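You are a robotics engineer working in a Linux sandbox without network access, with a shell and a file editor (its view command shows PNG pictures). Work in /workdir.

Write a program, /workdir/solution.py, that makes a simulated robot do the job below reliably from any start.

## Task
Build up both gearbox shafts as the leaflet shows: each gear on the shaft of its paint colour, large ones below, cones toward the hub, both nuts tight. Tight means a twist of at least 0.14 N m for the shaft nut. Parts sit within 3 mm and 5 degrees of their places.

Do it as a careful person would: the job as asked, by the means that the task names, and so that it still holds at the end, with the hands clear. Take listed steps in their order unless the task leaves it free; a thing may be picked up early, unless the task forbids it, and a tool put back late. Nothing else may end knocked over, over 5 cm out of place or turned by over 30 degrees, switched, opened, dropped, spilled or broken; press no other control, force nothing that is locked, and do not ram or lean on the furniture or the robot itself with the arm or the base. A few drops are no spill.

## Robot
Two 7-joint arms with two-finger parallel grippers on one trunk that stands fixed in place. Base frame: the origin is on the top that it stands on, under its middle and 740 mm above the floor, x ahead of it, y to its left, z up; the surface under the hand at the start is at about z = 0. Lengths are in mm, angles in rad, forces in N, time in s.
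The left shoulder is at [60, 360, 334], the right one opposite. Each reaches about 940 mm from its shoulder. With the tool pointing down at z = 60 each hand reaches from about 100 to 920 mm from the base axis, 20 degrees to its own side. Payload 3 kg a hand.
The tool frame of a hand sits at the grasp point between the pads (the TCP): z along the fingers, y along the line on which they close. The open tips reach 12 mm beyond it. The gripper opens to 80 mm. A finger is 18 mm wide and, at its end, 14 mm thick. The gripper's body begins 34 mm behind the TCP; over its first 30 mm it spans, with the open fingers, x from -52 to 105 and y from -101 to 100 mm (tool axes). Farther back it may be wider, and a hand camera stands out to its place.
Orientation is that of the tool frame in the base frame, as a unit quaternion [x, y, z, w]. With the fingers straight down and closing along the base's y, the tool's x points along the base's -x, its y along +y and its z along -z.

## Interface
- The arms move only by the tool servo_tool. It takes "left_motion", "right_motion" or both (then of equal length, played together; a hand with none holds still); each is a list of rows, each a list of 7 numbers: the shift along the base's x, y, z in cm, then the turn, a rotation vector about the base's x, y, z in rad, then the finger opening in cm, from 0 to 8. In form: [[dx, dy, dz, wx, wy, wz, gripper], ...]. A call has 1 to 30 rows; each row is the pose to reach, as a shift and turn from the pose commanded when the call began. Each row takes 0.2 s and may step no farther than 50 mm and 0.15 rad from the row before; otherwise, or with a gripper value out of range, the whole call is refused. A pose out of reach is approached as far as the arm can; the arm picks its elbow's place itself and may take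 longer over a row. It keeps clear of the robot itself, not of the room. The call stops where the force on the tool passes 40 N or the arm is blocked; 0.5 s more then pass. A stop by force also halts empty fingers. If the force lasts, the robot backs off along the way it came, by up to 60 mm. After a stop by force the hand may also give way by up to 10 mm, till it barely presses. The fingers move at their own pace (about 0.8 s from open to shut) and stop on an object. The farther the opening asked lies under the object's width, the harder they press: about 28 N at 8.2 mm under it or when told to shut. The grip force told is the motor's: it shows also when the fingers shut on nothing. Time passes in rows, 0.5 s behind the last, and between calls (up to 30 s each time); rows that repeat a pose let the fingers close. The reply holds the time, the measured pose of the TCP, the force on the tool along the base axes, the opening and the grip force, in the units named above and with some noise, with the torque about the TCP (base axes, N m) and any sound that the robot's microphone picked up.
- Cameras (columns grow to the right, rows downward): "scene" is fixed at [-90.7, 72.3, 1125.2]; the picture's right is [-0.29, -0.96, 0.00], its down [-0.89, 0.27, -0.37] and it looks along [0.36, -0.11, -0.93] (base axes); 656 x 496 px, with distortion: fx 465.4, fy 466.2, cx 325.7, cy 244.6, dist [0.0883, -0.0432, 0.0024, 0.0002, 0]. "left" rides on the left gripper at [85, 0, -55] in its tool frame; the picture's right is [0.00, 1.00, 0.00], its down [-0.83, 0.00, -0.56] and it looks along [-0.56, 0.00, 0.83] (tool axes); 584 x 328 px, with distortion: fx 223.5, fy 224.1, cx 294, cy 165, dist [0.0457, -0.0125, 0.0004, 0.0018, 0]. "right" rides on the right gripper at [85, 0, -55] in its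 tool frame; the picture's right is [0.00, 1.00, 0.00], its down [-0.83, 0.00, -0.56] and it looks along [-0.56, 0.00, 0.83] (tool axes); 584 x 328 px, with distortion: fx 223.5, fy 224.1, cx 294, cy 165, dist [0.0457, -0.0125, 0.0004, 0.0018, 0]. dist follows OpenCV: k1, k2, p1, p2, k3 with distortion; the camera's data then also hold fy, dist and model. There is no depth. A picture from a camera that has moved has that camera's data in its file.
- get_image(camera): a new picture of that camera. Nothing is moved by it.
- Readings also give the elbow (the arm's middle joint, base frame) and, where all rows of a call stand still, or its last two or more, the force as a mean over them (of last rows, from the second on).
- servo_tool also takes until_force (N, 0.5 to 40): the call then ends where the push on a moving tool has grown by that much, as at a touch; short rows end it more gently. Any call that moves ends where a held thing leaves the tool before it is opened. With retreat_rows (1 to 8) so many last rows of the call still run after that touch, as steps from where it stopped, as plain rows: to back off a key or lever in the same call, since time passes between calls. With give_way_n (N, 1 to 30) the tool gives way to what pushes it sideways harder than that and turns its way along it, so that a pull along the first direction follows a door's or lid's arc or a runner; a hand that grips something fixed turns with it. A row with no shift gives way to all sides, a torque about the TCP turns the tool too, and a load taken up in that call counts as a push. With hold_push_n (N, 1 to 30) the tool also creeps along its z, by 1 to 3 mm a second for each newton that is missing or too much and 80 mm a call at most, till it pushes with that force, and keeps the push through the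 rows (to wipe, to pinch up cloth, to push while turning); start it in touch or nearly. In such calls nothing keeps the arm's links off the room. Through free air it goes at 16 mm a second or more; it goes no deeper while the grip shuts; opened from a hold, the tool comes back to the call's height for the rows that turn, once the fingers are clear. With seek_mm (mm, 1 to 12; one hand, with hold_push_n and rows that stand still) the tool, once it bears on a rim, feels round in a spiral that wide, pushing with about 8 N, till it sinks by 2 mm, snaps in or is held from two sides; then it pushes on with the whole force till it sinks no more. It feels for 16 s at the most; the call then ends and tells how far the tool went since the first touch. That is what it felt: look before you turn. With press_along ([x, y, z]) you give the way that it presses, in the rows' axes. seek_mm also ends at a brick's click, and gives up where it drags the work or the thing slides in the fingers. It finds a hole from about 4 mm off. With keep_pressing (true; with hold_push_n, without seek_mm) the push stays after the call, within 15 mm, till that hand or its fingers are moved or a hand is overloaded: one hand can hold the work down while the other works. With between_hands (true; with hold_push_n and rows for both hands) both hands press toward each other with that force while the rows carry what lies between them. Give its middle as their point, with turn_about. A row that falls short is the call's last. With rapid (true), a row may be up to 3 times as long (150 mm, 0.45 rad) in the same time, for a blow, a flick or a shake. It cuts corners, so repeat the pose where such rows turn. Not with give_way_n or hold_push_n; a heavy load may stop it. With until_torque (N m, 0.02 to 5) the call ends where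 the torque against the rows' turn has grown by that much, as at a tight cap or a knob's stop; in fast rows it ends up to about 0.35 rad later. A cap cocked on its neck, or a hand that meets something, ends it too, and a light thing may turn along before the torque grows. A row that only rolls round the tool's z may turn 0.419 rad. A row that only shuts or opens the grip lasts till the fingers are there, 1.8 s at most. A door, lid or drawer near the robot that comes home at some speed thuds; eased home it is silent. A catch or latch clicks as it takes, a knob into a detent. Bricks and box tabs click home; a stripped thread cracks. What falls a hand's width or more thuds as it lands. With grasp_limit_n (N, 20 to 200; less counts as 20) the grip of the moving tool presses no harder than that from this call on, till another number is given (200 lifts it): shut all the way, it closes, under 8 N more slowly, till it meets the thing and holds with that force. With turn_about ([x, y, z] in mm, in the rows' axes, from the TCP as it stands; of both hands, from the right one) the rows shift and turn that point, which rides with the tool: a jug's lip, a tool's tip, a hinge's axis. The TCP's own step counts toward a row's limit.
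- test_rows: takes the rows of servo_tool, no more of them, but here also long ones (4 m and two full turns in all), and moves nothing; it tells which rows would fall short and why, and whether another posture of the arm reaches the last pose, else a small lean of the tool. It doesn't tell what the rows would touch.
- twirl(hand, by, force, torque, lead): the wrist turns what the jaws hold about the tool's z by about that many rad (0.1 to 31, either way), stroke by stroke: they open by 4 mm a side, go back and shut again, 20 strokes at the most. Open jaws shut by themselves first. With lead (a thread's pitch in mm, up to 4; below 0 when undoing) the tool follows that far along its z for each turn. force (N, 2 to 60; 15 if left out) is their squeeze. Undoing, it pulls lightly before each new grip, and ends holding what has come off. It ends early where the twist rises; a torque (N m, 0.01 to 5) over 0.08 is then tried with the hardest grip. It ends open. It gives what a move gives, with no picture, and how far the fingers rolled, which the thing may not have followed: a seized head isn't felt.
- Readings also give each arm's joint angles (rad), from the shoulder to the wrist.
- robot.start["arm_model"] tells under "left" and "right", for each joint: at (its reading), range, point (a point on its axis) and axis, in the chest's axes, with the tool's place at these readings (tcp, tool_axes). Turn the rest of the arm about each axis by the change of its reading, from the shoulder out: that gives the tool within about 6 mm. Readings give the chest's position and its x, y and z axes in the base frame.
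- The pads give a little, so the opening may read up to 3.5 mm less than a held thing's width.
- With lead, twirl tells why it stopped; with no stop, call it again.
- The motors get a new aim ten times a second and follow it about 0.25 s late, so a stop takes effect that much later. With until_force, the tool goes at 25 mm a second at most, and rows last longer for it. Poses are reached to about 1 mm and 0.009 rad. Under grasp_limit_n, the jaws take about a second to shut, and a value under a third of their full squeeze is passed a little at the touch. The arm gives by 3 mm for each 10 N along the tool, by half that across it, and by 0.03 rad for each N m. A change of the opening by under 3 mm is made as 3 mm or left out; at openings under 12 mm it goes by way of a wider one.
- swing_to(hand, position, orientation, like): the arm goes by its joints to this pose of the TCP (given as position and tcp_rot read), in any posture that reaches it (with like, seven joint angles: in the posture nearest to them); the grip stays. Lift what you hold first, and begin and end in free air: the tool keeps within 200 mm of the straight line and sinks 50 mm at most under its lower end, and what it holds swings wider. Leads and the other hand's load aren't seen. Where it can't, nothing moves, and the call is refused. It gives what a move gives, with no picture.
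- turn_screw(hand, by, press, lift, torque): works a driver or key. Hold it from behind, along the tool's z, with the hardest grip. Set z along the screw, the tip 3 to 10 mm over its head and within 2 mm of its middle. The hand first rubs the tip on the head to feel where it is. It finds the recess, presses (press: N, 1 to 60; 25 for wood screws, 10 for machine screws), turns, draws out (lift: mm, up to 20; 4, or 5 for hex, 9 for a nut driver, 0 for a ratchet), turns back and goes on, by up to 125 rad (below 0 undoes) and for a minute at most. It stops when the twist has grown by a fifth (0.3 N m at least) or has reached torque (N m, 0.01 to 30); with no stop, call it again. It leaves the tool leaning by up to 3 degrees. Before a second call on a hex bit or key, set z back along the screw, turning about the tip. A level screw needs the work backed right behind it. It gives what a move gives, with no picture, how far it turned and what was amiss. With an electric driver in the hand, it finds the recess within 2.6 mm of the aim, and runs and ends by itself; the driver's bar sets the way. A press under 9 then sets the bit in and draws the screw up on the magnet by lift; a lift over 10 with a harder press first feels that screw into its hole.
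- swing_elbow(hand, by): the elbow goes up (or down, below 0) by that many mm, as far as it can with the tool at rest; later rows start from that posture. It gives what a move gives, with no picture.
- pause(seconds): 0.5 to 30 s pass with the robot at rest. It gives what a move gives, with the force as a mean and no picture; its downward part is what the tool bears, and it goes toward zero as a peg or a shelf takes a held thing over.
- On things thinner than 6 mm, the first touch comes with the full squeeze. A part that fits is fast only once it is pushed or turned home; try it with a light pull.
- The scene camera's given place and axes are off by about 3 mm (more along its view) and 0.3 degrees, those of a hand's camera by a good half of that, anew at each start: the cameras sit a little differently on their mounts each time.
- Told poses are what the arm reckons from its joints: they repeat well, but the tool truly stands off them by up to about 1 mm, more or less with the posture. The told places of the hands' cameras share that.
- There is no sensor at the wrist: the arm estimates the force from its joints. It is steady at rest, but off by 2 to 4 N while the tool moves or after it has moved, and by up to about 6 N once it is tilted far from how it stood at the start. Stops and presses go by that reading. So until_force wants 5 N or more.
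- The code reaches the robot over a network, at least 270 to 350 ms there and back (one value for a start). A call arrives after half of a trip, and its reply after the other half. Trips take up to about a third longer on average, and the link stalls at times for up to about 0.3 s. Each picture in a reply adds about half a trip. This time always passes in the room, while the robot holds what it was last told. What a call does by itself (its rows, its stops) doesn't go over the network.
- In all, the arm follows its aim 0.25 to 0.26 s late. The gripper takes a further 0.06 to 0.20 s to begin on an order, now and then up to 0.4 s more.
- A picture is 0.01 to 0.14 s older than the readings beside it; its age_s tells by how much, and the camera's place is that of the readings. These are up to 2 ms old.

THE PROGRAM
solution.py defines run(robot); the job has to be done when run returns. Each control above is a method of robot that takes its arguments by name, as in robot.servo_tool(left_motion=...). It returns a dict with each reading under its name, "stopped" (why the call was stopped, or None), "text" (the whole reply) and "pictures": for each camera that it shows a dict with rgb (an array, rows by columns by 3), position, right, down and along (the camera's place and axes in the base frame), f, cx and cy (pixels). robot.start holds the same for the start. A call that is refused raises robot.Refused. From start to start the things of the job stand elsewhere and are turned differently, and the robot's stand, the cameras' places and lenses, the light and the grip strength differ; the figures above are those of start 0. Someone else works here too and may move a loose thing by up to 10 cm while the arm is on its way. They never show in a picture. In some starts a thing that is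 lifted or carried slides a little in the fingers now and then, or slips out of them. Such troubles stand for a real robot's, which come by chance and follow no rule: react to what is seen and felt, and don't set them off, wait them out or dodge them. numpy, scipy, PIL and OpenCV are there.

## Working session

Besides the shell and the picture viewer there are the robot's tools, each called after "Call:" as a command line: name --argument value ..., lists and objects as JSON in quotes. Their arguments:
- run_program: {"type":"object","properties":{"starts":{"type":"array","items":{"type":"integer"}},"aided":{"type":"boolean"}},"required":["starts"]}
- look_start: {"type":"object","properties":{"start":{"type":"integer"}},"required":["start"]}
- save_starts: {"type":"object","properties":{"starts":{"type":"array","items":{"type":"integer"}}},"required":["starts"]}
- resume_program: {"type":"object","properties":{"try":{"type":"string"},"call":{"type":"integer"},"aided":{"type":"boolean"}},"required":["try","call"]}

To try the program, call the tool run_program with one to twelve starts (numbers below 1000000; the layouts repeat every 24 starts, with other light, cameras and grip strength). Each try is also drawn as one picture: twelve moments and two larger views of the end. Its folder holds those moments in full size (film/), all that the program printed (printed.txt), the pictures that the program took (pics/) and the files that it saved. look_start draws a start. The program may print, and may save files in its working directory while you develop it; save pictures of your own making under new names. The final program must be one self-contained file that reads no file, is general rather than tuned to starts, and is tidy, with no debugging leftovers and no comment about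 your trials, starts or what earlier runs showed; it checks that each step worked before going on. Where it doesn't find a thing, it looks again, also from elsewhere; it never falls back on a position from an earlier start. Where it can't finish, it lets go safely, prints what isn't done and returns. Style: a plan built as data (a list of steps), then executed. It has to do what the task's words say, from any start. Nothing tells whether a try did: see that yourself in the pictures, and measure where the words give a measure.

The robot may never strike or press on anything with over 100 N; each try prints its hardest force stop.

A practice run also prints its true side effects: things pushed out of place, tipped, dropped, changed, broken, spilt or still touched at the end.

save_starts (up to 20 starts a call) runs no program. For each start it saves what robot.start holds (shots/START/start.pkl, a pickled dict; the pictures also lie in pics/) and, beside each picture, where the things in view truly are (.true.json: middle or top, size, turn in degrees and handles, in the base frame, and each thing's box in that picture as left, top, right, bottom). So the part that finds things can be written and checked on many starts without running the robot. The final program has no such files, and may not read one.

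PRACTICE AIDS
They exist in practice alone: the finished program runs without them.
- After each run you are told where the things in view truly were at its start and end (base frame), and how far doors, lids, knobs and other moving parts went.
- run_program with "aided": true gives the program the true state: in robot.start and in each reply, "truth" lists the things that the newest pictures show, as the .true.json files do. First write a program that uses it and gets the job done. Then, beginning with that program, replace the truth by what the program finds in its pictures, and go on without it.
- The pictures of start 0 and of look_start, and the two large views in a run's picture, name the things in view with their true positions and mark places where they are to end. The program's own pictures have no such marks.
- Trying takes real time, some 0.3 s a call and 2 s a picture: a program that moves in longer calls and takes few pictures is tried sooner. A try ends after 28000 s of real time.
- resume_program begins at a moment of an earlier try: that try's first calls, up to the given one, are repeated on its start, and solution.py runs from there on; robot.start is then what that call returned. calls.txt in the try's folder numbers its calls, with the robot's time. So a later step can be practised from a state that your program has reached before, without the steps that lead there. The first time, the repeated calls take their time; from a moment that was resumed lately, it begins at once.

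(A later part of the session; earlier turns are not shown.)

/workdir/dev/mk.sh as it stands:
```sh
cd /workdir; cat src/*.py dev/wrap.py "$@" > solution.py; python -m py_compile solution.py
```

```bash
cd /workdir && cat src/65*.py src/80*.py dev/wrap.py; sed -n 1,200p src/70*.py
```

```text
# ---------------------------------------------------------------- finding a part that has fallen

LEAST_FIT = 0.45
BENCH_SHADES = {1.1: 0.0, 0.9: 0.0, 0.72: 0.4, 0.58: 1.2, 0.45: 2.5}       # and how unlikely each is
PLATE_COLOURS = np.array([(0.30, 0.33, 0.38), (0.22, 0.24, 0.27)])


def likeness(shares, colours):
    """How like each of some colours the shares of the bench top's colour are, from 0 to 1."""
    def scaled(values):
        return np.concatenate([np.log(values.mean(-1, keepdims=True) + 0.05) / 0.27,
                               traits(values)[..., 1:] / [0.17, 0.17]], -1).astype(np.float32)
    return 1 / (1 + ((scaled(shares)[..., None, :] - scaled(colours)) ** 2).sum(-1) / 8) ** 4


class Clues:
    """What a picture shows on the bench and the plate, apart from the things that are known."""

    def __init__(self, view, room, bench):
        self.view, self.eye, points = view, view.centre, grid(BENCH_X, BENCH_Y)
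        pixels = view.project(points)
        parts = [prism(place * [1, 1, 0], radius + 3, 0, top) for place, radius, top in map(Part.drum, room.loose)]
        seen = (cv2.dilate(bench.astype(np.uint8), np.ones((7, 7))) > 0) & view.shows(pixels)
        seen &= (unit(self.eye - points)[..., 2] > 0.4) & ~hidden(room.blocks() + parts, self.eye)
        plate = hidden([room.plate_block()], self.eye)
        colour = bench_colour(view.sample(view.rgb, pixels), seen & ~plate, points)
        self.layers = np.dstack([colour, seen * (1 + plate)]).astype(np.float32)

    def odds(self, points, kind):
        """How much likelier (log) each drum's lit and shaded colour is at points than the bare ground."""
        cells = cells_behind(points, self.eye).astype(np.float32)
        layers = cv2.remap(self.layers, cells, None, cv2.INTER_NEAREST, borderMode=cv2.BORDER_CONSTANT)
        shares, ground = self.view.sample(self.view.rgb, self.view.project(points)) / (layers[..., :3] + 1), layers[..., 3:]
        bench = likeness(shares, np.outer(list(BENCH_SHADES), np.ones(3))) * np.exp(-np.array([*BENCH_SHADES.values()]))
        bare = np.where(ground > 1, likeness(shares, PLATE_COLOURS).max(-1, keepdims=True), bench.max(-1, keepdims=True))
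        colours = np.array([MATERIALS[name] for *_, name in kind.drums]).reshape(-1, 3)
        return np.log((likeness(shares, colours) + 0.05) / (bare + 0.05)) * (ground > 0), ground[..., 0] > 0


def odd_places(clues, kind, count):
    """The places where the pictures show most of a kind's colours."""
    points = grid(BENCH_X[::2], BENCH_Y[::2]) + (kind.height / 2 + 4) * UP
    odds, seen = zip(*(clue.odds(points, kind) for clue in clues))
    odd = sum(np.clip(each.max(-1), -0.3, 2) for each in odds) / (sum(seen) + 1)
    odd, places = blur(np.float32(odd), 0.3 * kind.radius), []
    for _ in range(count):
        i, j = np.unravel_index(odd.argmax(), odd.shape)
        places.append(points[i, j])
        cv2.circle(odd, (int(j), int(i)), int(0.8 * kind.radius / CELL), -1, -1)
    return places


def axes_along(direction):
    return Rotation.align_vectors([direction], [UP])[0].as_matrix()


def best_pose(clues, kind, centre, directions, shifts, floors, cell):
    """How well and how a part fits best: along one of the directions, shifted from centre, on one of the floors."""
    inner = int(1.1 * np.hypot(kind.radius, kind.height / 2) / cell)
    outer = inner + int((np.abs(shifts).sum(1).max() + 2 * kind.radius) / cell)
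    patches = []
    for clue in clues:
        across = axes_along(centre - clue.eye)[:, :2]
        points = centre + grid(*[np.arange(-outer, outer + 1) * cell] * 2)[..., :2] @ across.T
        odds, seen = clue.odds(points, kind)
        core = np.s_[outer - inner:outer + inner + 1, outer - inner:outer + inner + 1]
        patches.append((clue.eye, across, points[core] - clue.eye, odds, seen[core].mean()))
    area = np.pi * (kind.radius / cell) ** 2 * (sum(patch[-1] for patch in patches) + 0.3)
    poses = []
    for direction in directions:
        axes = axes_along(direction)
        foot = centre - kind.height / 2 * axes[:, 2]
        moves = np.array([(*shift, floor + kind.depth(axes[2]) - foot[2]) for floor in floors for shift in shifts])
        scores = 0
        for eye, across, rays, odds, _ in patches:
            depth, face = cast(kind.solids, (eye - foot) @ axes, rays @ axes)
            rows, columns = np.nonzero(np.isfinite(depth.min(0)))
            drum = depth.argmin(0)[rows, columns]
            hits = (eye - foot + rays[rows, columns] * depth[drum, rows, columns, None]) @ axes
            normals = np.where(face[drum, rows, columns, None], UP, unit(hits * [1, 1, 0])) @ axes.T
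            shaded = normals[:, 2] * -np.sign((normals * rays[rows, columns]).sum(1)) < 0.45
            steps = np.rint(moves @ across / cell).astype(int) + outer - inner
            scores += odds[rows + steps[:, :1], columns + steps[:, 1:], 2 * drum + shaded].sum(1)
        poses.append((scores.max() / area, Part(kind, foot + moves[scores.argmax()], axes, fallen=True)))
    return sorted(poses, key=lambda pose: -pose[0])


def fit_fallen(clues, kind, place, room):
    """How a part lies near a place, and how well that fits the pictures."""
    directions = [turn([0, 0, yaw]) @ [np.sin(tilt), 0, np.cos(tilt)]
                  for tilt in np.radians(np.arange(0, 181 if kind.upside_down else 91, 15))
                  for yaw in np.linspace(0, 2 * np.pi, int(20 * np.sin(tilt)) + 1, endpoint=False)]
    middle, axes = room.plate()
    floors = [0] + [PLATE_TOP] * bool((np.abs((place - middle) @ axes)[:2] < PLATE_HALF + 15).all())
    cell = kind.radius / 9
    poses = best_pose(clues, kind, place, directions, lattice(*[np.arange(-7, 8) * cell] * 2), floors, cell)
    rivals = [poses[0], next(pose for pose in poses if pose[1].axes[:, 2] @ poses[0][1].axes[:, 2] < 0.7)]
    for step in (0.12, 0.06, 0.03):
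        rivals = [best_pose(clues, kind, part.middle(), lattice(*[[-step, 0, step]] * 2, [1]) @ part.axes.T,
                            lattice(*[np.arange(-3, 4) * step * kind.radius / 2] * 2), floors, cell / 2.5)[0]
                  for _, part in rivals]
    return max(rivals, key=lambda pose: pose[0])

# ---------------------------------------------------------------- the plan

# What goes on each shaft, from below: the kinds for the two shafts, the height of their seat,
# the height to which the hand brings them, and what takes them the rest of the way.
BUILD_ORDER = [
    (BEARING, BEARING, 40, 122, Job.seat),
    (LARGE["yellow"], LARGE["blue"], 54, 56, Job.seat),
    (RING, RING, 73, 75, Job.seat),
    (HUB, HUB, 77, 79, Job.seat),
    (RING, RING, 95, 100, Job.seat),
    (SMALL["yellow"], SMALL["blue"], 95, 97, Job.seat),
    (NUT, NUT, 123, 128, Job.tighten)]


def plan():
    """The steps of the job, each as (words, method of Job, arguments)."""
    steps = [("survey the bench", Job.survey, ())]
    steps += [(f"measure the shafts with the {hand} hand", Job.measure_shafts, (hand,)) for hand in HANDS]
    for *kinds, seat, release, finish in BUILD_ORDER:
        for kind, colour in zip(kinds, SHAFTS):
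            steps += [(f"put a {kind.name} on the {colour} shaft", Job.put_on, (kind, colour, release)),
                      (f"{finish.__name__} that {kind.name}", finish, (colour, seat))]
    return steps


def run(robot):
    job, steps = Job(robot), plan()
    for number, (words, action, arguments) in enumerate(steps):
        try:
            action(job, *arguments)
        except Trouble as trouble:
            print(f"Stopped: {trouble}. Not done:", *(words for words, *_ in steps[number:]), sep="\n- ")
            break
    else:
        print("Both shafts are built up and both nuts are tight.")
    job.withdraw()

# ======== dev instrumentation
import pickle,time,traceback
np.set_printoptions(precision=2,suppress=True,linewidth=170)
_log=open('log.txt','w'); _D={'n':0,'truth':None,'job':None}
def _p(*a): _log.write(' '.join(map(str,a))+'\n'); _log.flush()
_call=Mover.call
def _c(self,control,**k):
    h=k.get('hand') or k.get('camera') or ('left' if 'left_motion' in k else 'right')
    try: r=_call(self,control,**k)
    except Trouble as e: _p('      !!',control,h,str(e).replace('swing_to was refused: it found no way there; nothing moved','')[:200],self.posture(h),np.array(k.get('like',[]))); raise
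    _D['n']+=1
    if control=='get_image':
        p=dict(r['pictures'][h]); p['truth']=r.get('truth'); p['reading']={a:b for a,b in self.reading.items() if a not in('pictures','truth')}; p['hand']=h
        p['mount']=_D['job'].mounts.get(h); p['png']=cv2.imencode('.png',p.pop('rgb'))[1]; pickle.dump(p,open(f"p{_D['n']:03d}.pkl",'wb')); _D['truth']=r.get('truth')
    if control=='get_image': _p(f"    {_D['n']:3d} pic",(p['position']-self.pose(h)[0])@self.pose(h)[1])
    elif h in HANDS:
        _p(f"    {_D['n']:3d} {r['t']:6.1f} {control[:6]} {h[0]}",self.pose(h)[0].round(1),np.array(r[h+'_ft_force']),r[h+'_grip_width'],*([r[h+'_wrist_torque'],r.get('fingers rolled')] if control in('twirl','pause') or 'until_torque' in k else []),(r['stopped'] or '').replace('the force on the tool changed by as much as was asked','FORCE').split('; the commanded')[0][:150],r.get('sound') or '',('\n'+r['text'][-400:]) if 'seek_mm' in k else '')
    return r
Mover.call=_c
def _near(place,d=40):
    T=[t for t in (_D['truth'] or []) if np.linalg.norm(np.array(t['centre'][:2])-place[:2])<d]
    return [(t['name'][-9:],t['centre'],t['tilt'],t['foot_top_z']) for t in sorted(T,key=lambda t:-t['centre'][2])[:2]]
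_fe=fit_edges
def fit_edges(s,trials,guess,spread):
    v,share=_fe(s,trials,guess,spread); k=s(v)
    if len(v)>2: _p('   fit',k.kind.name,v,round(share,2),k.place,_near(k.place))
    elif 'shaft' not in k.kind.name or 'nut' in k.kind.name: _p('   loc',k.kind.name,round(share,2),k.place,_near(k.place,10))
    return v,share
_cal=calibrate
def calibrate(v,s):
    m,pl,share=_cal(v,s); _p('   cal',len(v),m[:3],m[3:]*1000,*pl.values(),round(share,2)); return m,pl,share
_fp=find_parts
def find_parts(flats,*a,**k):
    r=_fp(flats,*a,**k); _p('   found',len(r),[(p.kind.name[-9:],int(p.place[0]),int(p.place[1]),round(p.fit,2)) for p in r]); return r
_bg=Mover.begin
def _b(self,ways,opening=None):
    w=_bg(self,ways,opening); _p('   way',len(ways),w.hand,round(w.merit),'yaw',round(np.degrees(np.arctan2(-w.axes[0,1],w.axes[1,1]))),'tilt',round(np.degrees(np.arccos(min(1,-w.axes[2,2])))),w.start,self.posture(w.hand)-w.start if abs(self.posture(w.hand)-w.start).max()>0.1 else ''); return w
Mover.begin=_b
_ji=Job.__init__
def _j(self,robot): _ji(self,robot); _D['job']=self
Job.__init__=_j
_ti=Trouble.__init__
def _t(self,*a):
    _ti(self,*a)
    if 'refused' not in a[0]: _p('   TROUBLE',*a)
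Trouble.__init__=_t
_plan=plan; _RESUME=None
def _state(job): return dict(reading={k:v for k,v in job.mover.reading.items() if k not in('pictures','truth')},start=_D['start'],room=job.room,mounts=job.mounts,hand=job.hand,bench=None if job.bench is None else np.packbits(job.bench))
import io
class _P(pickle.Pickler):
    def persistent_id(s,o):
        if isinstance(o,Kind): return ('kind',o.name)
        if isinstance(o,(Room,Part,Shaft)): return (type(o).__name__,o.__dict__)
class _U(pickle.Unpickler):
    def persistent_load(s,p):
        if p[0]=='kind': return [k for k in KINDS if k.name==p[1]][0]
        return globals()[p[0]](**{k:v for k,v in p[1].items() if k in globals()[p[0]].__dataclass_fields__})
def _step(i,name,action):
    def f(job,*a):
        if _RESUME and not _D.get('loaded'):
            S=_D['loaded']=_D['S']; job.room.__dict__.update(S['room'].__dict__); job.mounts=S['mounts']; job.hand=S['hand']; job.bench=np.unpackbits(S['bench'])[:len(BENCH_X)*len(BENCH_Y)].reshape(len(BENCH_X),-1)>0
            for h in HANDS: job.mover.asked[h]=job.mover.width(h)
        _p('##',name,'call',_D['n'],round(time.process_time())); _P(open(f"s{_D['n']:03d}.pkl",'wb')).dump({**_state(job),'step':i})
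        return action(job,*a)
    return f
def plan():
    P=[(n,_step(i,n,a),x) for i,(n,a,x) in enumerate(_plan())]
    return P[_D['S']['step']:_RESUME[2]] if _RESUME else P
_print=print
def print(*a,**k): _print(*a,**k); _p('   PRINT',*a)
_run=run
def run(robot):
    if _RESUME:
        S=_D['S']=_U(open(f'/workdir/runs/{_RESUME[0]}/s{_RESUME[1]:03d}.pkl','rb')).load(); _D['n']=_RESUME[1]
        robot.start={**S['start'],**S.get('reading',{}),**robot.start}
    _D['start']={k:v for k,v in robot.start.items() if k not in('pictures','truth')}
    try: _run(robot)
    except Exception: _p(traceback.format_exc()); print(traceback.format_exc()[-300:])
_ff=fit_fallen
def fit_fallen(*a):
    f,p=_ff(*a); _p('   fallen',p.kind.name,round(float(f),2),p.middle(),p.axes[:,2],_near(p.middle(),15)); return f,p
_sl=Job.still_lies
def _s(self,v,p):
    r=_sl(self,v,p); _p('   still_lies',r,_near(p.middle(),30)); return r
Job.still_lies=_s

# ---------------------------------------------------------------- the job

# Survey poses: bearing from the arm's foot (degrees, outward), distance and tilt (degrees).
SURVEY = [(45, 330, 35), (8, 490, 25), (-5, 300, 40), (-30, 490, 25), (-60, 330, 35)]
SECOND_LOOK = [(65, 360, 30), (28, 470, 20), (20, 290, 42), (-12, 440, 15), (-42, 400, 20), (-78, 340, 30)]
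SURVEY_HEIGHT = 350.0
# Poses for a close look: turn from the arm's bearing, and height.
CIRCLE = [(1.4, 165), (0.0, 165), (-1.4, 165), (-2.8, 165), (0.0, 230)]
YAWS = np.radians(np.arange(0, 360, 15))
GRIP_TILTS = np.radians([0, -14, -27, 15, 30, 42, 52, 58, 66, 74, 82])
TURNING_TILTS = np.radians([-27, 46, 52, 58])
TIP_REACH = 12.0                            # of the finger tips, beyond the TCP
FINGER_OFFSET = 47.0                        # from the TCP to the middle of a finger, when fully open
PALM_DEPTH = 43.0                           # how far a shaft may come in between the fingers
PLAY = 16.0                                 # how much wider than a part the fingers open
NUT_PITCH, NUT_TORQUE = 1.5, 0.25
CLEAR_OF_SHAFT = SHAFT_TOP + 30


@dataclass
class Hold:
    """A part in a hand: its foot and its axes in the tool frame."""
    hand: str
    kind: Kind
    foot: np.ndarray
    axes: np.ndarray

    def foot_at(self, position, axes):
        return position + axes @ self.foot

    def moved(self, values):
        """The hold after the part has slid (three values) and tipped (two) between the pads."""
        pivot = (self.kind.tip_height + self.kind.height) / 2 * UP
        tipped = self.axes @ turn([values[3], values[4], 0])
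        return replace(self, foot=self.foot + self.axes @ (values[:3] + pivot) - tipped @ pivot, axes=tipped)

    def tool_pose(self, foot, frame):
        """The pose of the tool that gives the part these axes, with its foot at a place."""
        axes = frame @ self.axes.T
        return foot - axes @ self.foot, axes

    def shape(self):
        """Spheres in the tool frame that fill the part."""
        thickness = min(self.kind.height, self.kind.radius) / 2
        centres = prism(np.zeros(3), self.kind.radius - thickness, thickness, self.kind.height - thickness)
        return np.column_stack([self.foot + centres @ self.axes.T, np.full(len(centres), 1.3 * thickness)])


class Job:
    def __init__(self, robot):
        self.room = Room()
        self.mover = Mover(robot, self.room)
        self.mounts = {hand: None for hand in HANDS}
        self.bench = self.hold = self.hand = None

    def look(self, hand):
        picture = self.mover.call("get_image", camera=hand)["pictures"][hand]
        tool = *self.mover.pose(hand), self.mover.width(hand), self.mover.load[hand] is not None
        return View(picture, self.mounts[hand], tool)

    def flats(self, views):
        return [Flat(view, self.room) for view in views]

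    def still_upright(self):
        fitted = [kind for shaft in self.room.shafts.values() for kind, _ in shaft.stack]
        fallen = [part.kind for part in self.room.loose if part.fallen]
        return {kind: kind.count - (fitted + fallen).count(kind) for kind in KINDS}

    def upright_parts(self, views, where):
        for place, radius, _ in (part.drum() for part in self.room.loose if part.fallen):
            where = where & (np.linalg.norm(grid(BENCH_X, BENCH_Y) - place * [1, 1, 0], axis=-1) > radius + 10)
        return find_parts(self.flats(views), where, self.still_upright())

    # ---- finding out where things are

    def overlook(self, hand, bearing, distance, tilt):
        arm = self.mover.arms[hand]
        yaw = arm.side * np.radians(bearing)
        position = arm.foot + [distance * np.cos(yaw), distance * np.sin(yaw), SURVEY_HEIGHT]
        posture = self.mover.posture_for(hand, position, tool_axes(yaw, np.radians(tilt)), arm.seed(position, yaw))
        return [self.look(hand)] if self.mover.swing(hand, posture) else []

    def tour(self, poses):
        """Pictures of the whole bench from both hands."""
        hands = sorted(HANDS, key=lambda hand: -abs(self.mover.pose(hand)[0][1]))
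        views = [view for hand in hands for view in self.overlook(hand, *poses[0])]
        for hand in hands:
            views += [view for pose in poses[1:] for view in self.overlook(hand, *pose)]
            self.mover.park(hand)
        return views

    def survey(self):
        """Finds the leaflet, the shafts and the loose parts."""
        views = []
        for poses in (SURVEY, SECOND_LOOK):
            views += self.tour(poses)
            if not self.room.shafts:
                flats = self.flats(views)
                self.bench, self.room.leaflet = find_bench(flats), find_leaflet(flats)
                self.room.shafts = find_shafts(self.flats(views), self.bench)
            parts = self.upright_parts(views, self.bench)
            self.room.loose = parts + [part for part in self.room.loose if part.fallen]
            if self.room.shafts and len(parts) == sum(self.still_upright().values()):
                return
        if not self.room.shafts:
            raise Trouble("the shafts are not to be seen")

    def circle(self, hand, place):
        """Pictures of a place from all sides."""
        arm, views = self.mover.arms[hand], []
        for twist, height in CIRCLE:
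            yaw, poses = arm.bearing(place) + arm.side * twist, []
            for lean in (0, 0.25, 0.5):
                axes = turn(lean * np.cross(UP, unit((place - arm.foot) * [1, 1, 0]))) @ tool_axes(yaw)
                poses.append((place * [1, 1, 0] - height * axes[:, 2] + 30 * lean * UP, axes, 0 * UP, 200 * lean))
            with suppress(NoWay):
                self.mover.begin(self.mover.ways(hand, poses, None, None))
                views.append(self.look(hand))
        return views

    def measure_shafts(self, hand):
        """Looks at both shafts from all sides, which also tells how the camera sits on its mount."""
        shafts = sorted(self.room.shafts.values(), key=lambda shaft: -self.mover.arms[hand].side * shaft.place[1])
        views = [(view, shaft.colour) for shaft in shafts for view in self.circle(hand, shaft.place)]
        mount, places, share = calibrate(views, self.room.shafts)
        if share < 0.55 or len(views) < 6:
            raise Trouble(f"the {hand} camera does not show the shafts clearly")
        self.mounts[hand] = mount
        for colour, shaft in self.room.shafts.items():
            shaft.measured[hand] = places[colour]
            shaft.place = places[colour] * [1, 1, 0]

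    def notice(self, view, centre, but=None):
        """Brings the upright parts round a place up to date with a picture; returns those that it shows."""
        near = np.linalg.norm(grid(BENCH_X, BENCH_Y) - centre, axis=-1) < 170
        seen = [part for part in self.upright_parts([view], self.bench & near) if part.kind is not but]
        pairs = [(np.linalg.norm(new.place - part.place), new, part)
                 for new in seen for part in self.room.loose if new.kind is part.kind and not part.fallen]
        shown = []
        for distance, new, part in sorted(pairs, key=lambda pair: pair[0]):
            taken = any(np.linalg.norm(new.place - known.place) < known.kind.radius + 12
                        for known in self.room.loose if known.kind is not new.kind)
            if new in seen and part not in shown and (distance < 12 or distance < 130 and not taken):
                place, share = locate(view, new.kind, new.place, 4.5)
                seen.remove(new)
                if share > 0.4:
                    part.place = place
                    shown.append(part)
        return shown

    def fallen_in(self, views, kind):
        """How a part may lie that is not yet accounted for in some pictures, the best fit first."""
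        clues = [Clues(view, self.room, self.bench) for view in views]
        poses = [fit_fallen(clues, kind, place, self.room) for place in odd_places(clues, kind, 3)] if views else []
        return [part for fit, part in sorted(poses, key=lambda pose: -pose[0]) if fit > LEAST_FIT]

    def fallen_near(self, hand, kind, place):
        views = self.circle(hand, place) or self.circle(other(hand), place)
        for view in views[-1:]:
            self.notice(view, place * [1, 1, 0], but=kind)
        return self.fallen_in(views, kind)

    def confirm(self, hand, guesses, looked_at=None):
        """Notes the first of some guesses at a fallen part that a close look bears out; tells if one did."""
        for guess in guesses:
            parts = [guess]
            if looked_at is None or np.linalg.norm((guess.middle() - looked_at)[:2]) > 60:
                reach = {each: np.linalg.norm(guess.place - self.mover.arms[each].foot) for each in HANDS}
                hand = min(HANDS, key=lambda each: abs(reach[each] - 500) + 100 * (each != hand))
                parts = self.fallen_near(hand, guess.kind, guess.middle())
            if parts and np.linalg.norm(parts[0].middle() - guess.middle()) < 60:
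                self.room.loose.append(parts[0].settled())
                return True
        return False

    def find_near(self, hand, kind, place):
        return self.confirm(hand, self.fallen_near(hand, kind, place), place)

    def find_anywhere(self, kind):
        views = []
        for poses in (SURVEY, SECOND_LOOK):
            views += self.tour(poses)
            if self.confirm(HANDS[0], self.fallen_in(views, kind)):
                return
        raise Trouble(f"no {kind.name} is to be seen")

    def find_again(self, hand, kind, place):
        if not self.find_near(hand, kind, place):
            self.find_anywhere(kind)

    def still_lies(self, view, part):
        """Whether a picture shows a fallen part as it was."""
        others = replace(self.room, loose=[each for each in self.room.loose if each is not part])
        floor = part.place[2] - part.kind.depth(part.axes[2])
        fit, now = best_pose([Clues(view, others, self.bench)], part.kind, part.middle(), [part.axes[:, 2]],
                             lattice(*[np.arange(-12, 13, 2.0)] * 2), [floor], 1.5)[0]
        return fit > 0.5 * LEAST_FIT and np.linalg.norm(now.middle() - part.middle()) < 6

    # ---- picking up
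```

```bash
cd /workdir && sed -n 200,570p src/70*.py
```

```text
    # ---- picking up

    def threading_merits(self, kind, shaft, lowest):
        """How well each hand can put a part on a shaft with each tilt; those that cannot are left out."""
        part, merits = Part(kind, shaft.place + lowest * UP), {hand: {} for hand in HANDS}
        for hand in HANDS:
            for tilt in GRIP_TILTS:
                poses = [(*part.grip(yaw, tilt), (SHAFT_TOP + 20 - lowest) * UP, 0) for yaw in YAWS]
                ways = self.mover.ways(hand, poses, kind.grip_width + PLAY, shaft)
                if ways:
                    merits[hand][tilt] = max(way.merit for way in ways) / 2 - 25 * abs(tilt)
        return merits

    def grips(self, part, merits, ends=None):
        """The clear ways to grip a part by one of its ends, with the hands and tilts that have a merit."""
        ways = []
        for end in ends or [part] + [part.inverted()] * (part.fallen and part.kind.upside_down is None):
            for hand in HANDS:
                far = 0.03 * np.linalg.norm(part.place - self.mover.arms[hand].foot)
                poses = [(*end.grip(yaw, tilt), far - merit) for tilt, merit in merits[hand].items() for yaw in YAWS]
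                poses = [(position, axes, 55 * unit(UP - axes[:, 2]), demerit + 40 * abs(axes[2, 1]))
                         for position, axes, demerit in poses if axes[2, 2] < -0.2 and abs(axes[2, 1]) < 0.55]
                if poses and end.kind.grip_width < FULLY_OPEN - 5:
                    opening = min(end.kind.grip_width + PLAY, FULLY_OPEN)
                    ways += [replace(way, part=part, end=end) for way in self.mover.ways(hand, poses, opening, part)]
        return ways

    def search(self, hand, part):
        """Looks for a part that is not as it was: from higher up, from all sides, then all over the bench."""
        arm = self.mover.arms[hand]
        bearing, distance = np.degrees(arm.side * arm.bearing(part.place)), np.linalg.norm(part.place - arm.foot)
        if not part.fallen:
            for view in self.overlook(hand, bearing, np.clip(distance + 60, 300, 500), 30):
                if part in self.notice(view, part.place):
                    return
        self.room.loose.remove(part)
        self.find_again(hand, part.kind, part.middle())

    def grasp(self, ways, failed):
        """Tries the best of some ways to grip and lift a part; tells whether it is held."""
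        mover = self.mover
        ways = [replace(way, merit=way.merit - 40 * sum(map(way.is_like, failed))) for way in ways]
        opening = min(max(way.end.kind.grip_width for way in ways) + PLAY, FULLY_OPEN)
        way = mover.begin(ways, opening)
        hand, part, above, expected = way.hand, way.part, mover.aim[way.hand], way.part.place
        view = self.look(hand)
        if not (self.still_lies(view, part) if part.fallen else part in self.notice(view, part.place)):
            self.search(hand, part)
            return False
        shift = part.place - expected
        if np.linalg.norm(shift) > 8:
            return False
        failed.append(way)
        posture, found = mover.arms[hand].solve(way.position + shift, way.axes, mover.posture(hand))
        if not found[0] or mover.margin(hand, posture, opening, part)[0] < -4:
            return False
        if mover.glide(hand, way.position + shift, way.axes, until_force=12):
            mover.glide(hand, opening=0)
            if abs(mover.width(hand) - way.end.kind.grip_width) < 4:
                self.take(hand, part, way.end)
                if not any(mover.glide(hand, *above) or not self.holding() for _ in range(3)):
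                    raise Trouble(f"the {part.kind.name} cannot be lifted")
                self.check_hold()
                return True
            mover.glide(hand, opening=opening)
        mover.glide(hand, *above)
        if part.fallen:
            self.search(hand, part)
        return False

    def pick(self, kind, merits):
        """Takes the part of a kind that is easiest to get at; lays it otherwise first if no grip will do."""
        failed = []
        for _ in range(12):
            if not any(part.kind is kind for part in self.room.loose):
                self.find_anywhere(kind)
            parts = [part for part in self.room.loose if part.kind is kind]
            ways = [way for part in parts for way in self.grips(part, merits)]
            if any(sum(map(way.is_like, failed)) < 2 for way in ways):
                if self.grasp(ways, failed):
                    return
                continue
            ways = self.any_grips(parts[0])
            if not any(sum(map(way.is_like, failed)) < 2 for way in ways):
                self.drag(parts[0])
            elif self.grasp(ways, failed):
                self.set_down(kind)
        raise Trouble(f"the {kind.name} could not be gripped")

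    def any_grips(self, part):
        """The ways to grip a part only to lay it otherwise: by its head if possible, else by its foot."""
        anyhow, turning = (dict.fromkeys(HANDS, dict.fromkeys(tilts, 0)) for tilts in (GRIP_TILTS, TURNING_TILTS))
        return self.grips(part, anyhow) or self.grips(part, turning, [part.inverted()])

    def drag(self, part):
        """Draws a part to where there is more room, with one finger tip in its bore or on its top."""
        mover, spot = self.mover, part.middle() - 2.5 * UP
        pulls = [turn([0, 0, yaw]) @ [length, 0, 0] for yaw in YAWS[::2] for length in (55, 100)]
        needed = min(part.kind.radius, self.room.gap(spot * [1, 1, 0] + 35 * UP, part)) - 2
        pulls = [pull for pull in pulls
                 if self.room.gap(np.linspace(spot, spot + pull, 8) * [1, 1, 0] + 35 * UP, part).min() > needed]
        tools = [tool_axes(yaw, tilt) for tilt in GRIP_TILTS[:7] for yaw in YAWS]
        poses = [(spot - axes @ (LOWER_EDGE * [np.sign(round(axes[2, 0], 3)), 0, 1] + [0, side * FINGER_OFFSET, 0]), axes)
                 for axes in tools for side in (-1, 1)]
        starts = [way for hand in HANDS for way in mover.ways(
            hand, [(*pose, 70 * UP, 0) for pose in poses], FULLY_OPEN, part, LEAST_CLEARANCE)]
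        for pull in sorted(pulls, key=lambda pull: -self.room_round((spot + pull)[None] * [1, 1, 0], part)[0]):
            ways = [way for way in starts if mover.margin(
                way.hand, mover.arms[way.hand].shifted(way.start[None], pull - 70 * UP), FULLY_OPEN, part, PARKED,
                LEAST_CLEARANCE)[0] > 0]
            if ways:
                break
        else:
            raise Trouble(f"no hand can get at the {part.kind.name}")
        way = mover.begin(ways, FULLY_OPEN)
        hand = way.hand
        mover.glide(hand, way.position + (part.drum()[2] - spot[2] + 8) * UP, way.axes, until_force=12)
        mover.glide(hand, way.position, pace=2, until_force=8)
        mover.glide(hand, mover.aim[hand][0] + pull, pace=4, until_force=20)
        mover.glide(hand, mover.aim[hand][0] + 70 * UP)
        self.room.loose.remove(part)
        self.find_again(hand, part.kind, spot + pull)

    def take(self, hand, part, end):
        """Notes how a part sits in the fingers, which have squared it between them."""
        position, axes = self.mover.pose(hand)
        up = unit(end.axes[:, 2] @ axes * [1, 0, 1])
        foot = (end.middle() - position) @ axes * [1, 0, 1] - end.kind.height / 2 * up
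        self.hold = Hold(hand, end.kind, foot, np.column_stack([np.cross([0, 1, 0], up), [0, 1, 0], up]))
        self.room.loose.remove(part)
        self.hand, self.mover.load[hand] = hand, self.hold

    def holding(self):
        return self.hold is not None and self.mover.width(self.hold.hand) > self.hold.kind.grip_width - 8

    def check_hold(self):
        if not self.holding():
            raise Trouble(f"the {self.hold.kind.name} has slipped out of the fingers")

    def let_go(self, rise_to):
        """Opens the fingers and takes them straight up."""
        mover, hand = self.mover, self.hold.hand
        mover.glide(hand, opening=self.hold.kind.grip_width + PLAY)
        self.hold = mover.load[hand] = None
        position = mover.aim[hand][0]
        mover.glide(hand, [*position[:2], max(position[2], rise_to)])

    def carrying_ways(self, foot, rise, skip=None, tilt=0.0):
        """The ways to lower the held part, tilted so, until its foot or the foot's plumb line is at a place."""
        hold = self.hold
        bearing, poses = self.mover.arms[hold.hand].bearing(foot), []
        for twist in YAWS - np.pi:
            frame = turn([0, 0, bearing + twist]) @ turn([0, tilt, 0])
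            poses.append((*hold.tool_pose(foot, frame), rise * UP, 8 * abs(twist)))
        return self.mover.ways(hold.hand, poses, None, skip)

    def room_round(self, places, skip=None):
        """How far places on the bench are from its edge, from the things on it and from the robot."""
        to_edge = cv2.distanceTransform(np.pad(self.bench, 1).astype(np.uint8), cv2.DIST_L2, 3) * CELL
        posts = [np.zeros(3)] + [arm.foot for arm in self.mover.arms.values()]
        return np.min([View.sample(to_edge, cells_behind(places, 1000 * UP) + 1), self.room.gap(places, skip),
                       *(np.linalg.norm(places - post, axis=1) - 100 for post in posts)], 0)

    def free_place(self, hand):
        """A place near a hand where the bench is bare all round."""
        cells = grid(BENCH_X, BENCH_Y)[::8, ::8].reshape(-1, 3)
        reach = np.linalg.norm(cells - self.mover.arms[hand].foot, axis=1)
        away = np.linalg.norm(cells - self.mover.pose(hand)[0], axis=1)
        return cells[(np.minimum(self.room_round(cells), 150) - 0.4 * np.abs(reach - 460) - 0.1 * away).argmax()]

    def set_down(self, kind):
        """Puts the held part on the bench: upright if the hand can, else on its side."""
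        mover, hold, place = self.mover, self.hold, self.free_place(self.hold.hand)
        side = kind.side_tilt if hold.kind is kind else np.pi - kind.side_tilt
        for tilts, above in [([0], 1)] * (hold.kind is kind) + [([side, -side], above) for above in (1, 5, 10)]:
            feet = [place + (hold.kind.depth(turn([0, tilt, 0])[2]) + above) * UP for tilt in tilts]
            ways = [way for foot, tilt in zip(feet, tilts) for way in self.carrying_ways(foot, 50, None, tilt)]
            if ways:
                break
        way = mover.begin(ways)
        self.check_hold()
        mover.glide(hold.hand, way.position + 8 * UP, way.axes)
        mover.glide(hold.hand, way.position - UP * (above == 1), pace=2, until_force=8)
        self.let_go(way.position[2] + 60)
        if tilts == [0]:
            self.room.loose.append(Part(kind, place))
        else:
            self.find_again(hold.hand, kind, place)

    # ---- fitting

    def gauge(self):
        """Measures how the part sits in the fingers now."""
        hold = self.hold
        view, (position, axes) = self.look(hold.hand), self.mover.pose(hold.hand)
        self.check_hold()

        def sighting(values):
            now = hold.moved(values)
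            return Sighting(view, hold.kind, position + axes @ now.foot, axes @ now.axes)

        unmoved = np.zeros(5)
        slides = lattice(np.arange(-8, 8.1), [0], np.arange(-12, 3.1, 0.75), [0], np.arange(-0.4, 0.41, 0.08))
        near, near_share = fit_edges(sighting, [unmoved], unmoved, np.array([0.4, 0.3, 0.4, 0.003, 0.005]))
        far, far_share = fit_edges(sighting, slides, unmoved, np.array([1.5, 0.3, 2.0, 0.005, 0.04]))
        if max(near_share, far_share) < 0.45:
            raise Trouble(f"the {hold.kind.name} is askew in the fingers")
        self.hold = hold.moved(far if far_share > near_share + 0.12 else near)

    def thread(self, shaft, lowest):
        """Carries the held part over a shaft and lowers it, as far as the hand can go with it."""
        mover, hand, kind = self.mover, self.hold.hand, self.hold.kind
        place = shaft.measured[hand]
        frame = mover.begin(self.carrying_ways(place + lowest * UP, SHAFT_TOP + 20 - lowest, shaft)).axes @ self.hold.axes
        self.gauge()
        mover.glide(hand, *self.hold.tool_pose(place + (SHAFT_TOP + 5) * UP, frame))
        self.check_hold()
        mover.glide(hand, self.hold.tool_pose(place + lowest * UP, frame)[0], pace=2.5,
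                    until_force=6 if kind is NUT else 12)
        if self.holding() and self.hold.foot_at(*mover.pose(hand))[2] > SHAFT_TOP - 4:
            mover.glide(hand, rest=2, hold_push_n=8, seek_mm=4, press_along=[0, 0, -1])
            mover.aim[hand] = mover.pose(hand)
        if self.hold.foot_at(*mover.pose(hand))[2] > SHAFT_TOP - 4:
            self.check_hold()
            mover.glide(hand, mover.aim[hand][0] + 20 * UP)
            raise Trouble(f"the {kind.name} does not go over the shaft")

    def put_on(self, kind, colour, lowest):
        """Fetches a part and lets it go on a shaft; begins anew if it slips or sticks."""
        shaft, lowest = self.room.shafts[colour], max(lowest, SHAFT_TOP - PALM_DEPTH - kind.tip_height)
        merits = self.threading_merits(kind, shaft, lowest)
        for attempts_left in range(7, -1, -1):
            try:
                if self.holding():
                    self.set_down(kind)
                elif self.hold is not None and self.fell_on(shaft, kind):
                    break
                self.pick(kind, merits)
                self.thread(shaft, lowest)
                self.let_go(CLEAR_OF_SHAFT)
                break
            except Trouble as trouble:
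                if self.hold is None or not attempts_left:
                    raise
                print(f"Trying again: {trouble}.")
        shaft.stack.append((kind, lowest))

    def fell_on(self, shaft, kind):
        """Finds a part that has slipped; tells whether it has fallen onto its shaft."""
        place = self.mover.pose(self.hand)[0]
        self.let_go(CLEAR_OF_SHAFT)
        if self.find_near(self.hand, kind, place):
            return False
        lowest = max([seat for _, seat in shaft.stack], default=36) + 4
        if np.linalg.norm((place - shaft.place)[:2]) < 60 and self.seen_height(shaft, kind, lowest) < SHAFT_TOP:
            return True
        self.find_anywhere(kind)
        return False

    def hover(self, shaft, opening=None):
        """Brings a hand over a shaft with the fingers straight down: the one in use, if it reaches."""
        mover, ways = self.mover, []
        position, axes = mover.pose(self.hand)
        if np.linalg.norm((position - shaft.place)[:2]) < 8 and axes[2, 2] < -0.995:
            axes = tool_axes(yaw_of(axes))
        else:
            for hand in HANDS:
                bearing = mover.arms[hand].bearing(shaft.place)
                poses = [(shaft.measured[hand] + CLEAR_OF_SHAFT * UP, tool_axes(bearing + twist), 0 * UP,
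                          8 * abs(twist) + 25 * (hand != self.hand)) for twist in YAWS - np.pi]
                ways += mover.ways(hand, poses, None, shaft)
            way = mover.begin(ways)
            self.hand, axes = way.hand, way.axes
        mover.glide(self.hand, shaft.measured[self.hand] + CLEAR_OF_SHAFT * UP, axes, opening)

    def seen_height(self, shaft, kind, seat):
        """How high a picture shows the foot of the uppermost part on a shaft; infinite if it shows none."""
        self.hover(shaft)
        view, place = self.look(self.hand), shaft.measured[self.hand]

        def sighting(values):
            screens = [(0, 11.5, -values[2], SHAFT_TOP - 17 - values[2]), (0, 8.5, 0, SHAFT_TOP - values[2])]
            return Sighting(view, kind, place + values[:3], turn([*values[3:], 0]), screens)

        trials = lattice([0], [0], np.arange(seat - 4, SHAFT_TOP, 1.0), [0], [0])
        values, share = fit_edges(sighting, trials, np.array([0, 0, seat, 0, 0]), np.array([0.5, 0.5, 30, 0.03, 0.03]))
        return values[2] if share > 0.5 else np.inf

    def press(self, shaft, seat):
        """Pushes the uppermost part down, with a finger tip on each side of the shaft; tells how far it went."""
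        mover, kind, opening = self.mover, shaft.stack[-1][0], 29
        top, ways = seat + kind.height, []
        rise = (SHAFT_TOP + 25 - top) * UP
        for hand in HANDS:
            tools = [tool_axes(yaw, np.radians(60)) for yaw in YAWS]
            poses = [(shaft.measured[hand] + top * UP - axes @ LOWER_EDGE, axes, rise,
                      0.02 * np.linalg.norm(shaft.place - mover.pose(hand)[0])) for axes in tools]
            ways += mover.ways(hand, poses, opening, shaft)
        way = mover.begin(ways, opening)
        hand = self.hand = way.hand
        mover.glide(hand, way.position + rise, way.axes)
        mover.glide(hand, way.position + 5 * UP, pace=5)
        for depth in (3, 6, 8, 10):
            if mover.reading["stopped"] or mover.reading[f"{hand}_ft_force"][2] > 28:
                break
            mover.glide(hand, way.position - depth * UP, pace=2, rest=2)
        reached = mover.pose(hand)[0][2] - way.position[2] + seat
        mover.glide(hand, way.position + rise)
        return reached

    def seat(self, colour, seat):
        """Sees to it that the uppermost part on a shaft is down on its seat."""
        shaft = self.room.shafts[colour]
        kind = shaft.stack[-1][0]
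        seated = kind is not BEARING and abs(self.seen_height(shaft, kind, seat) - seat) < 2
        if not (seated or any(abs(self.press(shaft, seat) - seat) < 1.5 for _ in range(3))):
            raise Trouble(f"the {kind.name} is not on its seat")
        shaft.stack[-1] = kind, seat

    def felt_height(self, shaft, seat):
        """How high the foot of the nut is, by touching its top on both sides of the shaft."""
        self.hover(shaft, 20)
        mover, hand, place = self.mover, self.hand, shaft.measured[self.hand]
        mover.glide(hand, place + (seat + NUT.height + TIP_REACH - 4) * UP, pace=2, until_force=7)
        height = mover.pose(hand)[0][2] - place[2] - TIP_REACH - NUT.height
        self.hover(shaft)
        return height

    def twirl(self, by):
        """Turns the nut; tells whether it has stopped."""
        mover, hand = self.mover, self.hand
        reply = mover.call("twirl", hand=hand, by=by, force=15, torque=NUT_TORQUE, lead=np.sign(by) * NUT_PITCH)
        mover.aim[hand], mover.asked[hand] = mover.pose(hand), mover.width(hand)
        return bool(reply["stopped"])

    def tighten(self, colour, seat):
        """Runs the nut down until it stands on its seat and withstands the torque there."""
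        shaft, jammed_at = self.room.shafts[colour], np.inf
        for _ in range(8):
            height = self.felt_height(shaft, seat)
            if height < seat - 2:
                raise Trouble("the nut is not on the shaft")
            seated = height < seat + 2
            self.hover(shaft, NUT.grip_width + PLAY)
            self.mover.glide(self.hand, shaft.measured[self.hand] + (height + NUT.tip_height + TIP_REACH) * UP)
            if not seated and abs(height - jammed_at) < 1:
                self.twirl(-7)
            stopped = self.twirl(min(20, 6 + 2 * np.pi * max(height - seat, 0) / NUT_PITCH))
            self.mover.glide(self.hand, shaft.measured[self.hand] + CLEAR_OF_SHAFT * UP, opening=NUT.grip_width + PLAY)
            if seated and stopped:
                shaft.stack[-1] = NUT, seat
                return
            jammed_at = height if stopped else np.inf
        raise Trouble("the nut does not come tight on its seat")

    def withdraw(self):
        """Puts down what is still held and takes both arms out of the way, as far as that can be done."""
        if self.holding():
            with suppress(Trouble):
                self.set_down(self.hold.kind)
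        for hand in sorted(HANDS, key=lambda hand: abs(self.mover.pose(hand)[0][1])):
            with suppress(Trouble):
                self.mover.park(hand)
```

```bash
cd /workdir && grep -n -E "##|TROUBLE|PRINT|fallen|still|!!|way " runs/045_start91/log.txt | cut -c1-190 | head -90; sh dev/mk.sh; cp -r src dev/src_w6; free -g; nproc
```

```text
1:## put a synchro ring on the blue shaft call 277 0
8:   way 1 left 31 yaw -60 tilt 52 [ 1.02  0.04  0.01  2.94 -0.02  1.09 -0.  ] 
14:   way 2 left -38 yaw 20 tilt 14 [ 1.04 -0.48  0.    3.    0.    0.88  1.4 ] 
17:   way 2 left -37 yaw -59 tilt 14 [ 1.04 -0.48  0.    3.    0.    0.88 -0.  ] 
20:   way 2 left -37 yaw -139 tilt 14 [ 1.04 -0.48  0.    3.    0.    0.88 -1.4 ] 
23:   way 2 left -38 yaw 140 tilt 14 [ 1.04 -0.48  0.    3.    0.    0.88 -2.8 ] 
26:   way 2 left 5 yaw -59 tilt 14 [ 1.04 -0.6   0.    2.88  0.    1.11 -0.  ] 
29:   fallen synchro ring 1.01 [165.2  186.45   4.99] [-0.03  0.03  1.  ] [('chro ring', [166.0, 186.0, 4.0], 0, [0.0, 8.0])]
30:   fallen synchro ring 0.27 [281.35 241.05  16.54] [-0.12  0.55  0.82] []
31:   fallen synchro ring -0.01 [177.1  177.05  23.73] [ 0.79 -0.6   0.14] [('chro ring', [166.0, 186.0, 4.0], 0, [0.0, 8.0])]
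38:   way 43 right 63 yaw 150 tilt 0 [ 1.38  0.47 -0.    2.19 -0.    0.47 -1.24] 
47:   way 24 right 61 yaw 61 tilt 0 [ 1.06  0.14 -0.    2.36 -0.    0.62  0.  ] 
55:## seat that synchro ring call 314 8
59:## put a small yellow gear on the yellow shaft call 316 8
62:   way 185 right 75 yaw 105 tilt 0 [ 0.97  0.05 -0.    2.89 -0.    0.18 -0.87] 
71:   way 23 right 59 yaw 67 tilt 0 [ 1.17  0.44 -0.    1.86 -0.    0.83  0.  ] 
79:## seat that small yellow gear call 329 9
83:## put a small blue gear on the blue shaft call 331 9
88:   way 52 left 65 yaw 15 tilt 42 [-0.35  0.11  0.01  2.75 -0.06  1.01 -0.02] 
95:   TROUBLE the small blue gear has slipped out of the fingers
96:   PRINT Trying again: the small blue gear has slipped out of the fingers.
100:   way 2 left -8 yaw 101 tilt 14 [-0.37 -0.41  0.    2.94  0.    0.86  1.4 ] 
103:   way 2 left -6 yaw 21 tilt 14 [-0.37 -0.41  0.    2.94  0.    0.86 -0.  ] 
106:   way 2 left -6 yaw -59 tilt 14 [-0.37 -0.41  0.    2.94  0.    0.86 -1.4 ] 
109:   way 2 left -8 yaw -140 tilt 14 [-0.37 -0.41 -0.    2.94  0.    0.86 -2.8 ] 
112:   way 2 left 8 yaw 21 tilt 14 [-0.37 -0.52  0.    2.83  0.    1.09 -0.  ] 
115:   fallen small blue gear 1.35 [274.28 442.28  13.75] [0. 0. 1.] [('rked gear', [276.0, 443.0, 14.0], 0, [0.0, 27.0])]
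116:   fallen small blue gear 0.03 [289.68 261.4   43.26] [ 0.83 -0.17 -0.54] []
117:   fallen small blue gear 0.13 [336.   204.29  25.82] [ 0.51  0.22 -0.83] []
119:   way 58 left 66 yaw 15 tilt 30 [-0.35 -0.01  0.01  2.86 -0.06  0.8  -0.02] 
128:   way 17 left 61 yaw -47 tilt 30 [ 0.82 -0.01  0.    2.45  0.    1.21  0.  ] [-0.58 -0.    0.59 -0.    0.    0.   -0.  ]
136:## seat that small blue gear call 363 18
138:   way 48 left 58 yaw -47 tilt 0 [ 0.82 -0.23  0.    2.82  0.    0.55 -0.  ] 
142:## put a shaft nut on the yellow shaft call 366 18
146:   way 36 left 69 yaw -15 tilt 15 [ 0.12  0.17 -0.01  2.65 -0.07  0.57 -0.08] 
156:   way 9 left 51 yaw -27 tilt 15 [ 0.48 -0.4   0.    2.9   0.    0.89 -0.  ] 
172:## tighten that shaft nut call 381 19
176:   way 24 right 36 yaw 67 tilt 0 [ 1.17  0.47 -0.    1.86 -0.    0.82  0.  ] 
198:## put a shaft nut on the blue shaft call 405 20
203:   way 12 left 49 yaw 30 tilt 15 [0.31 0.2  0.1  2.61 0.42 0.51 0.54] 
212:   way 24 left 61 yaw -47 tilt 15 [ 0.82 -0.13  0.    2.64  0.    0.89  0.  ] 
220:## tighten that shaft nut call 420 21
222:   way 48 left 58 yaw -47 tilt 0 [ 0.82 -0.23  0.    2.82  0.    0.55 -0.  ] 
244:   PRINT Both shafts are built up and both nuts are tight.
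               total        used        free      shared  buff/cache   available
Mem:               3           0           3           0           0           3
Swap:              0           0           0
2
```

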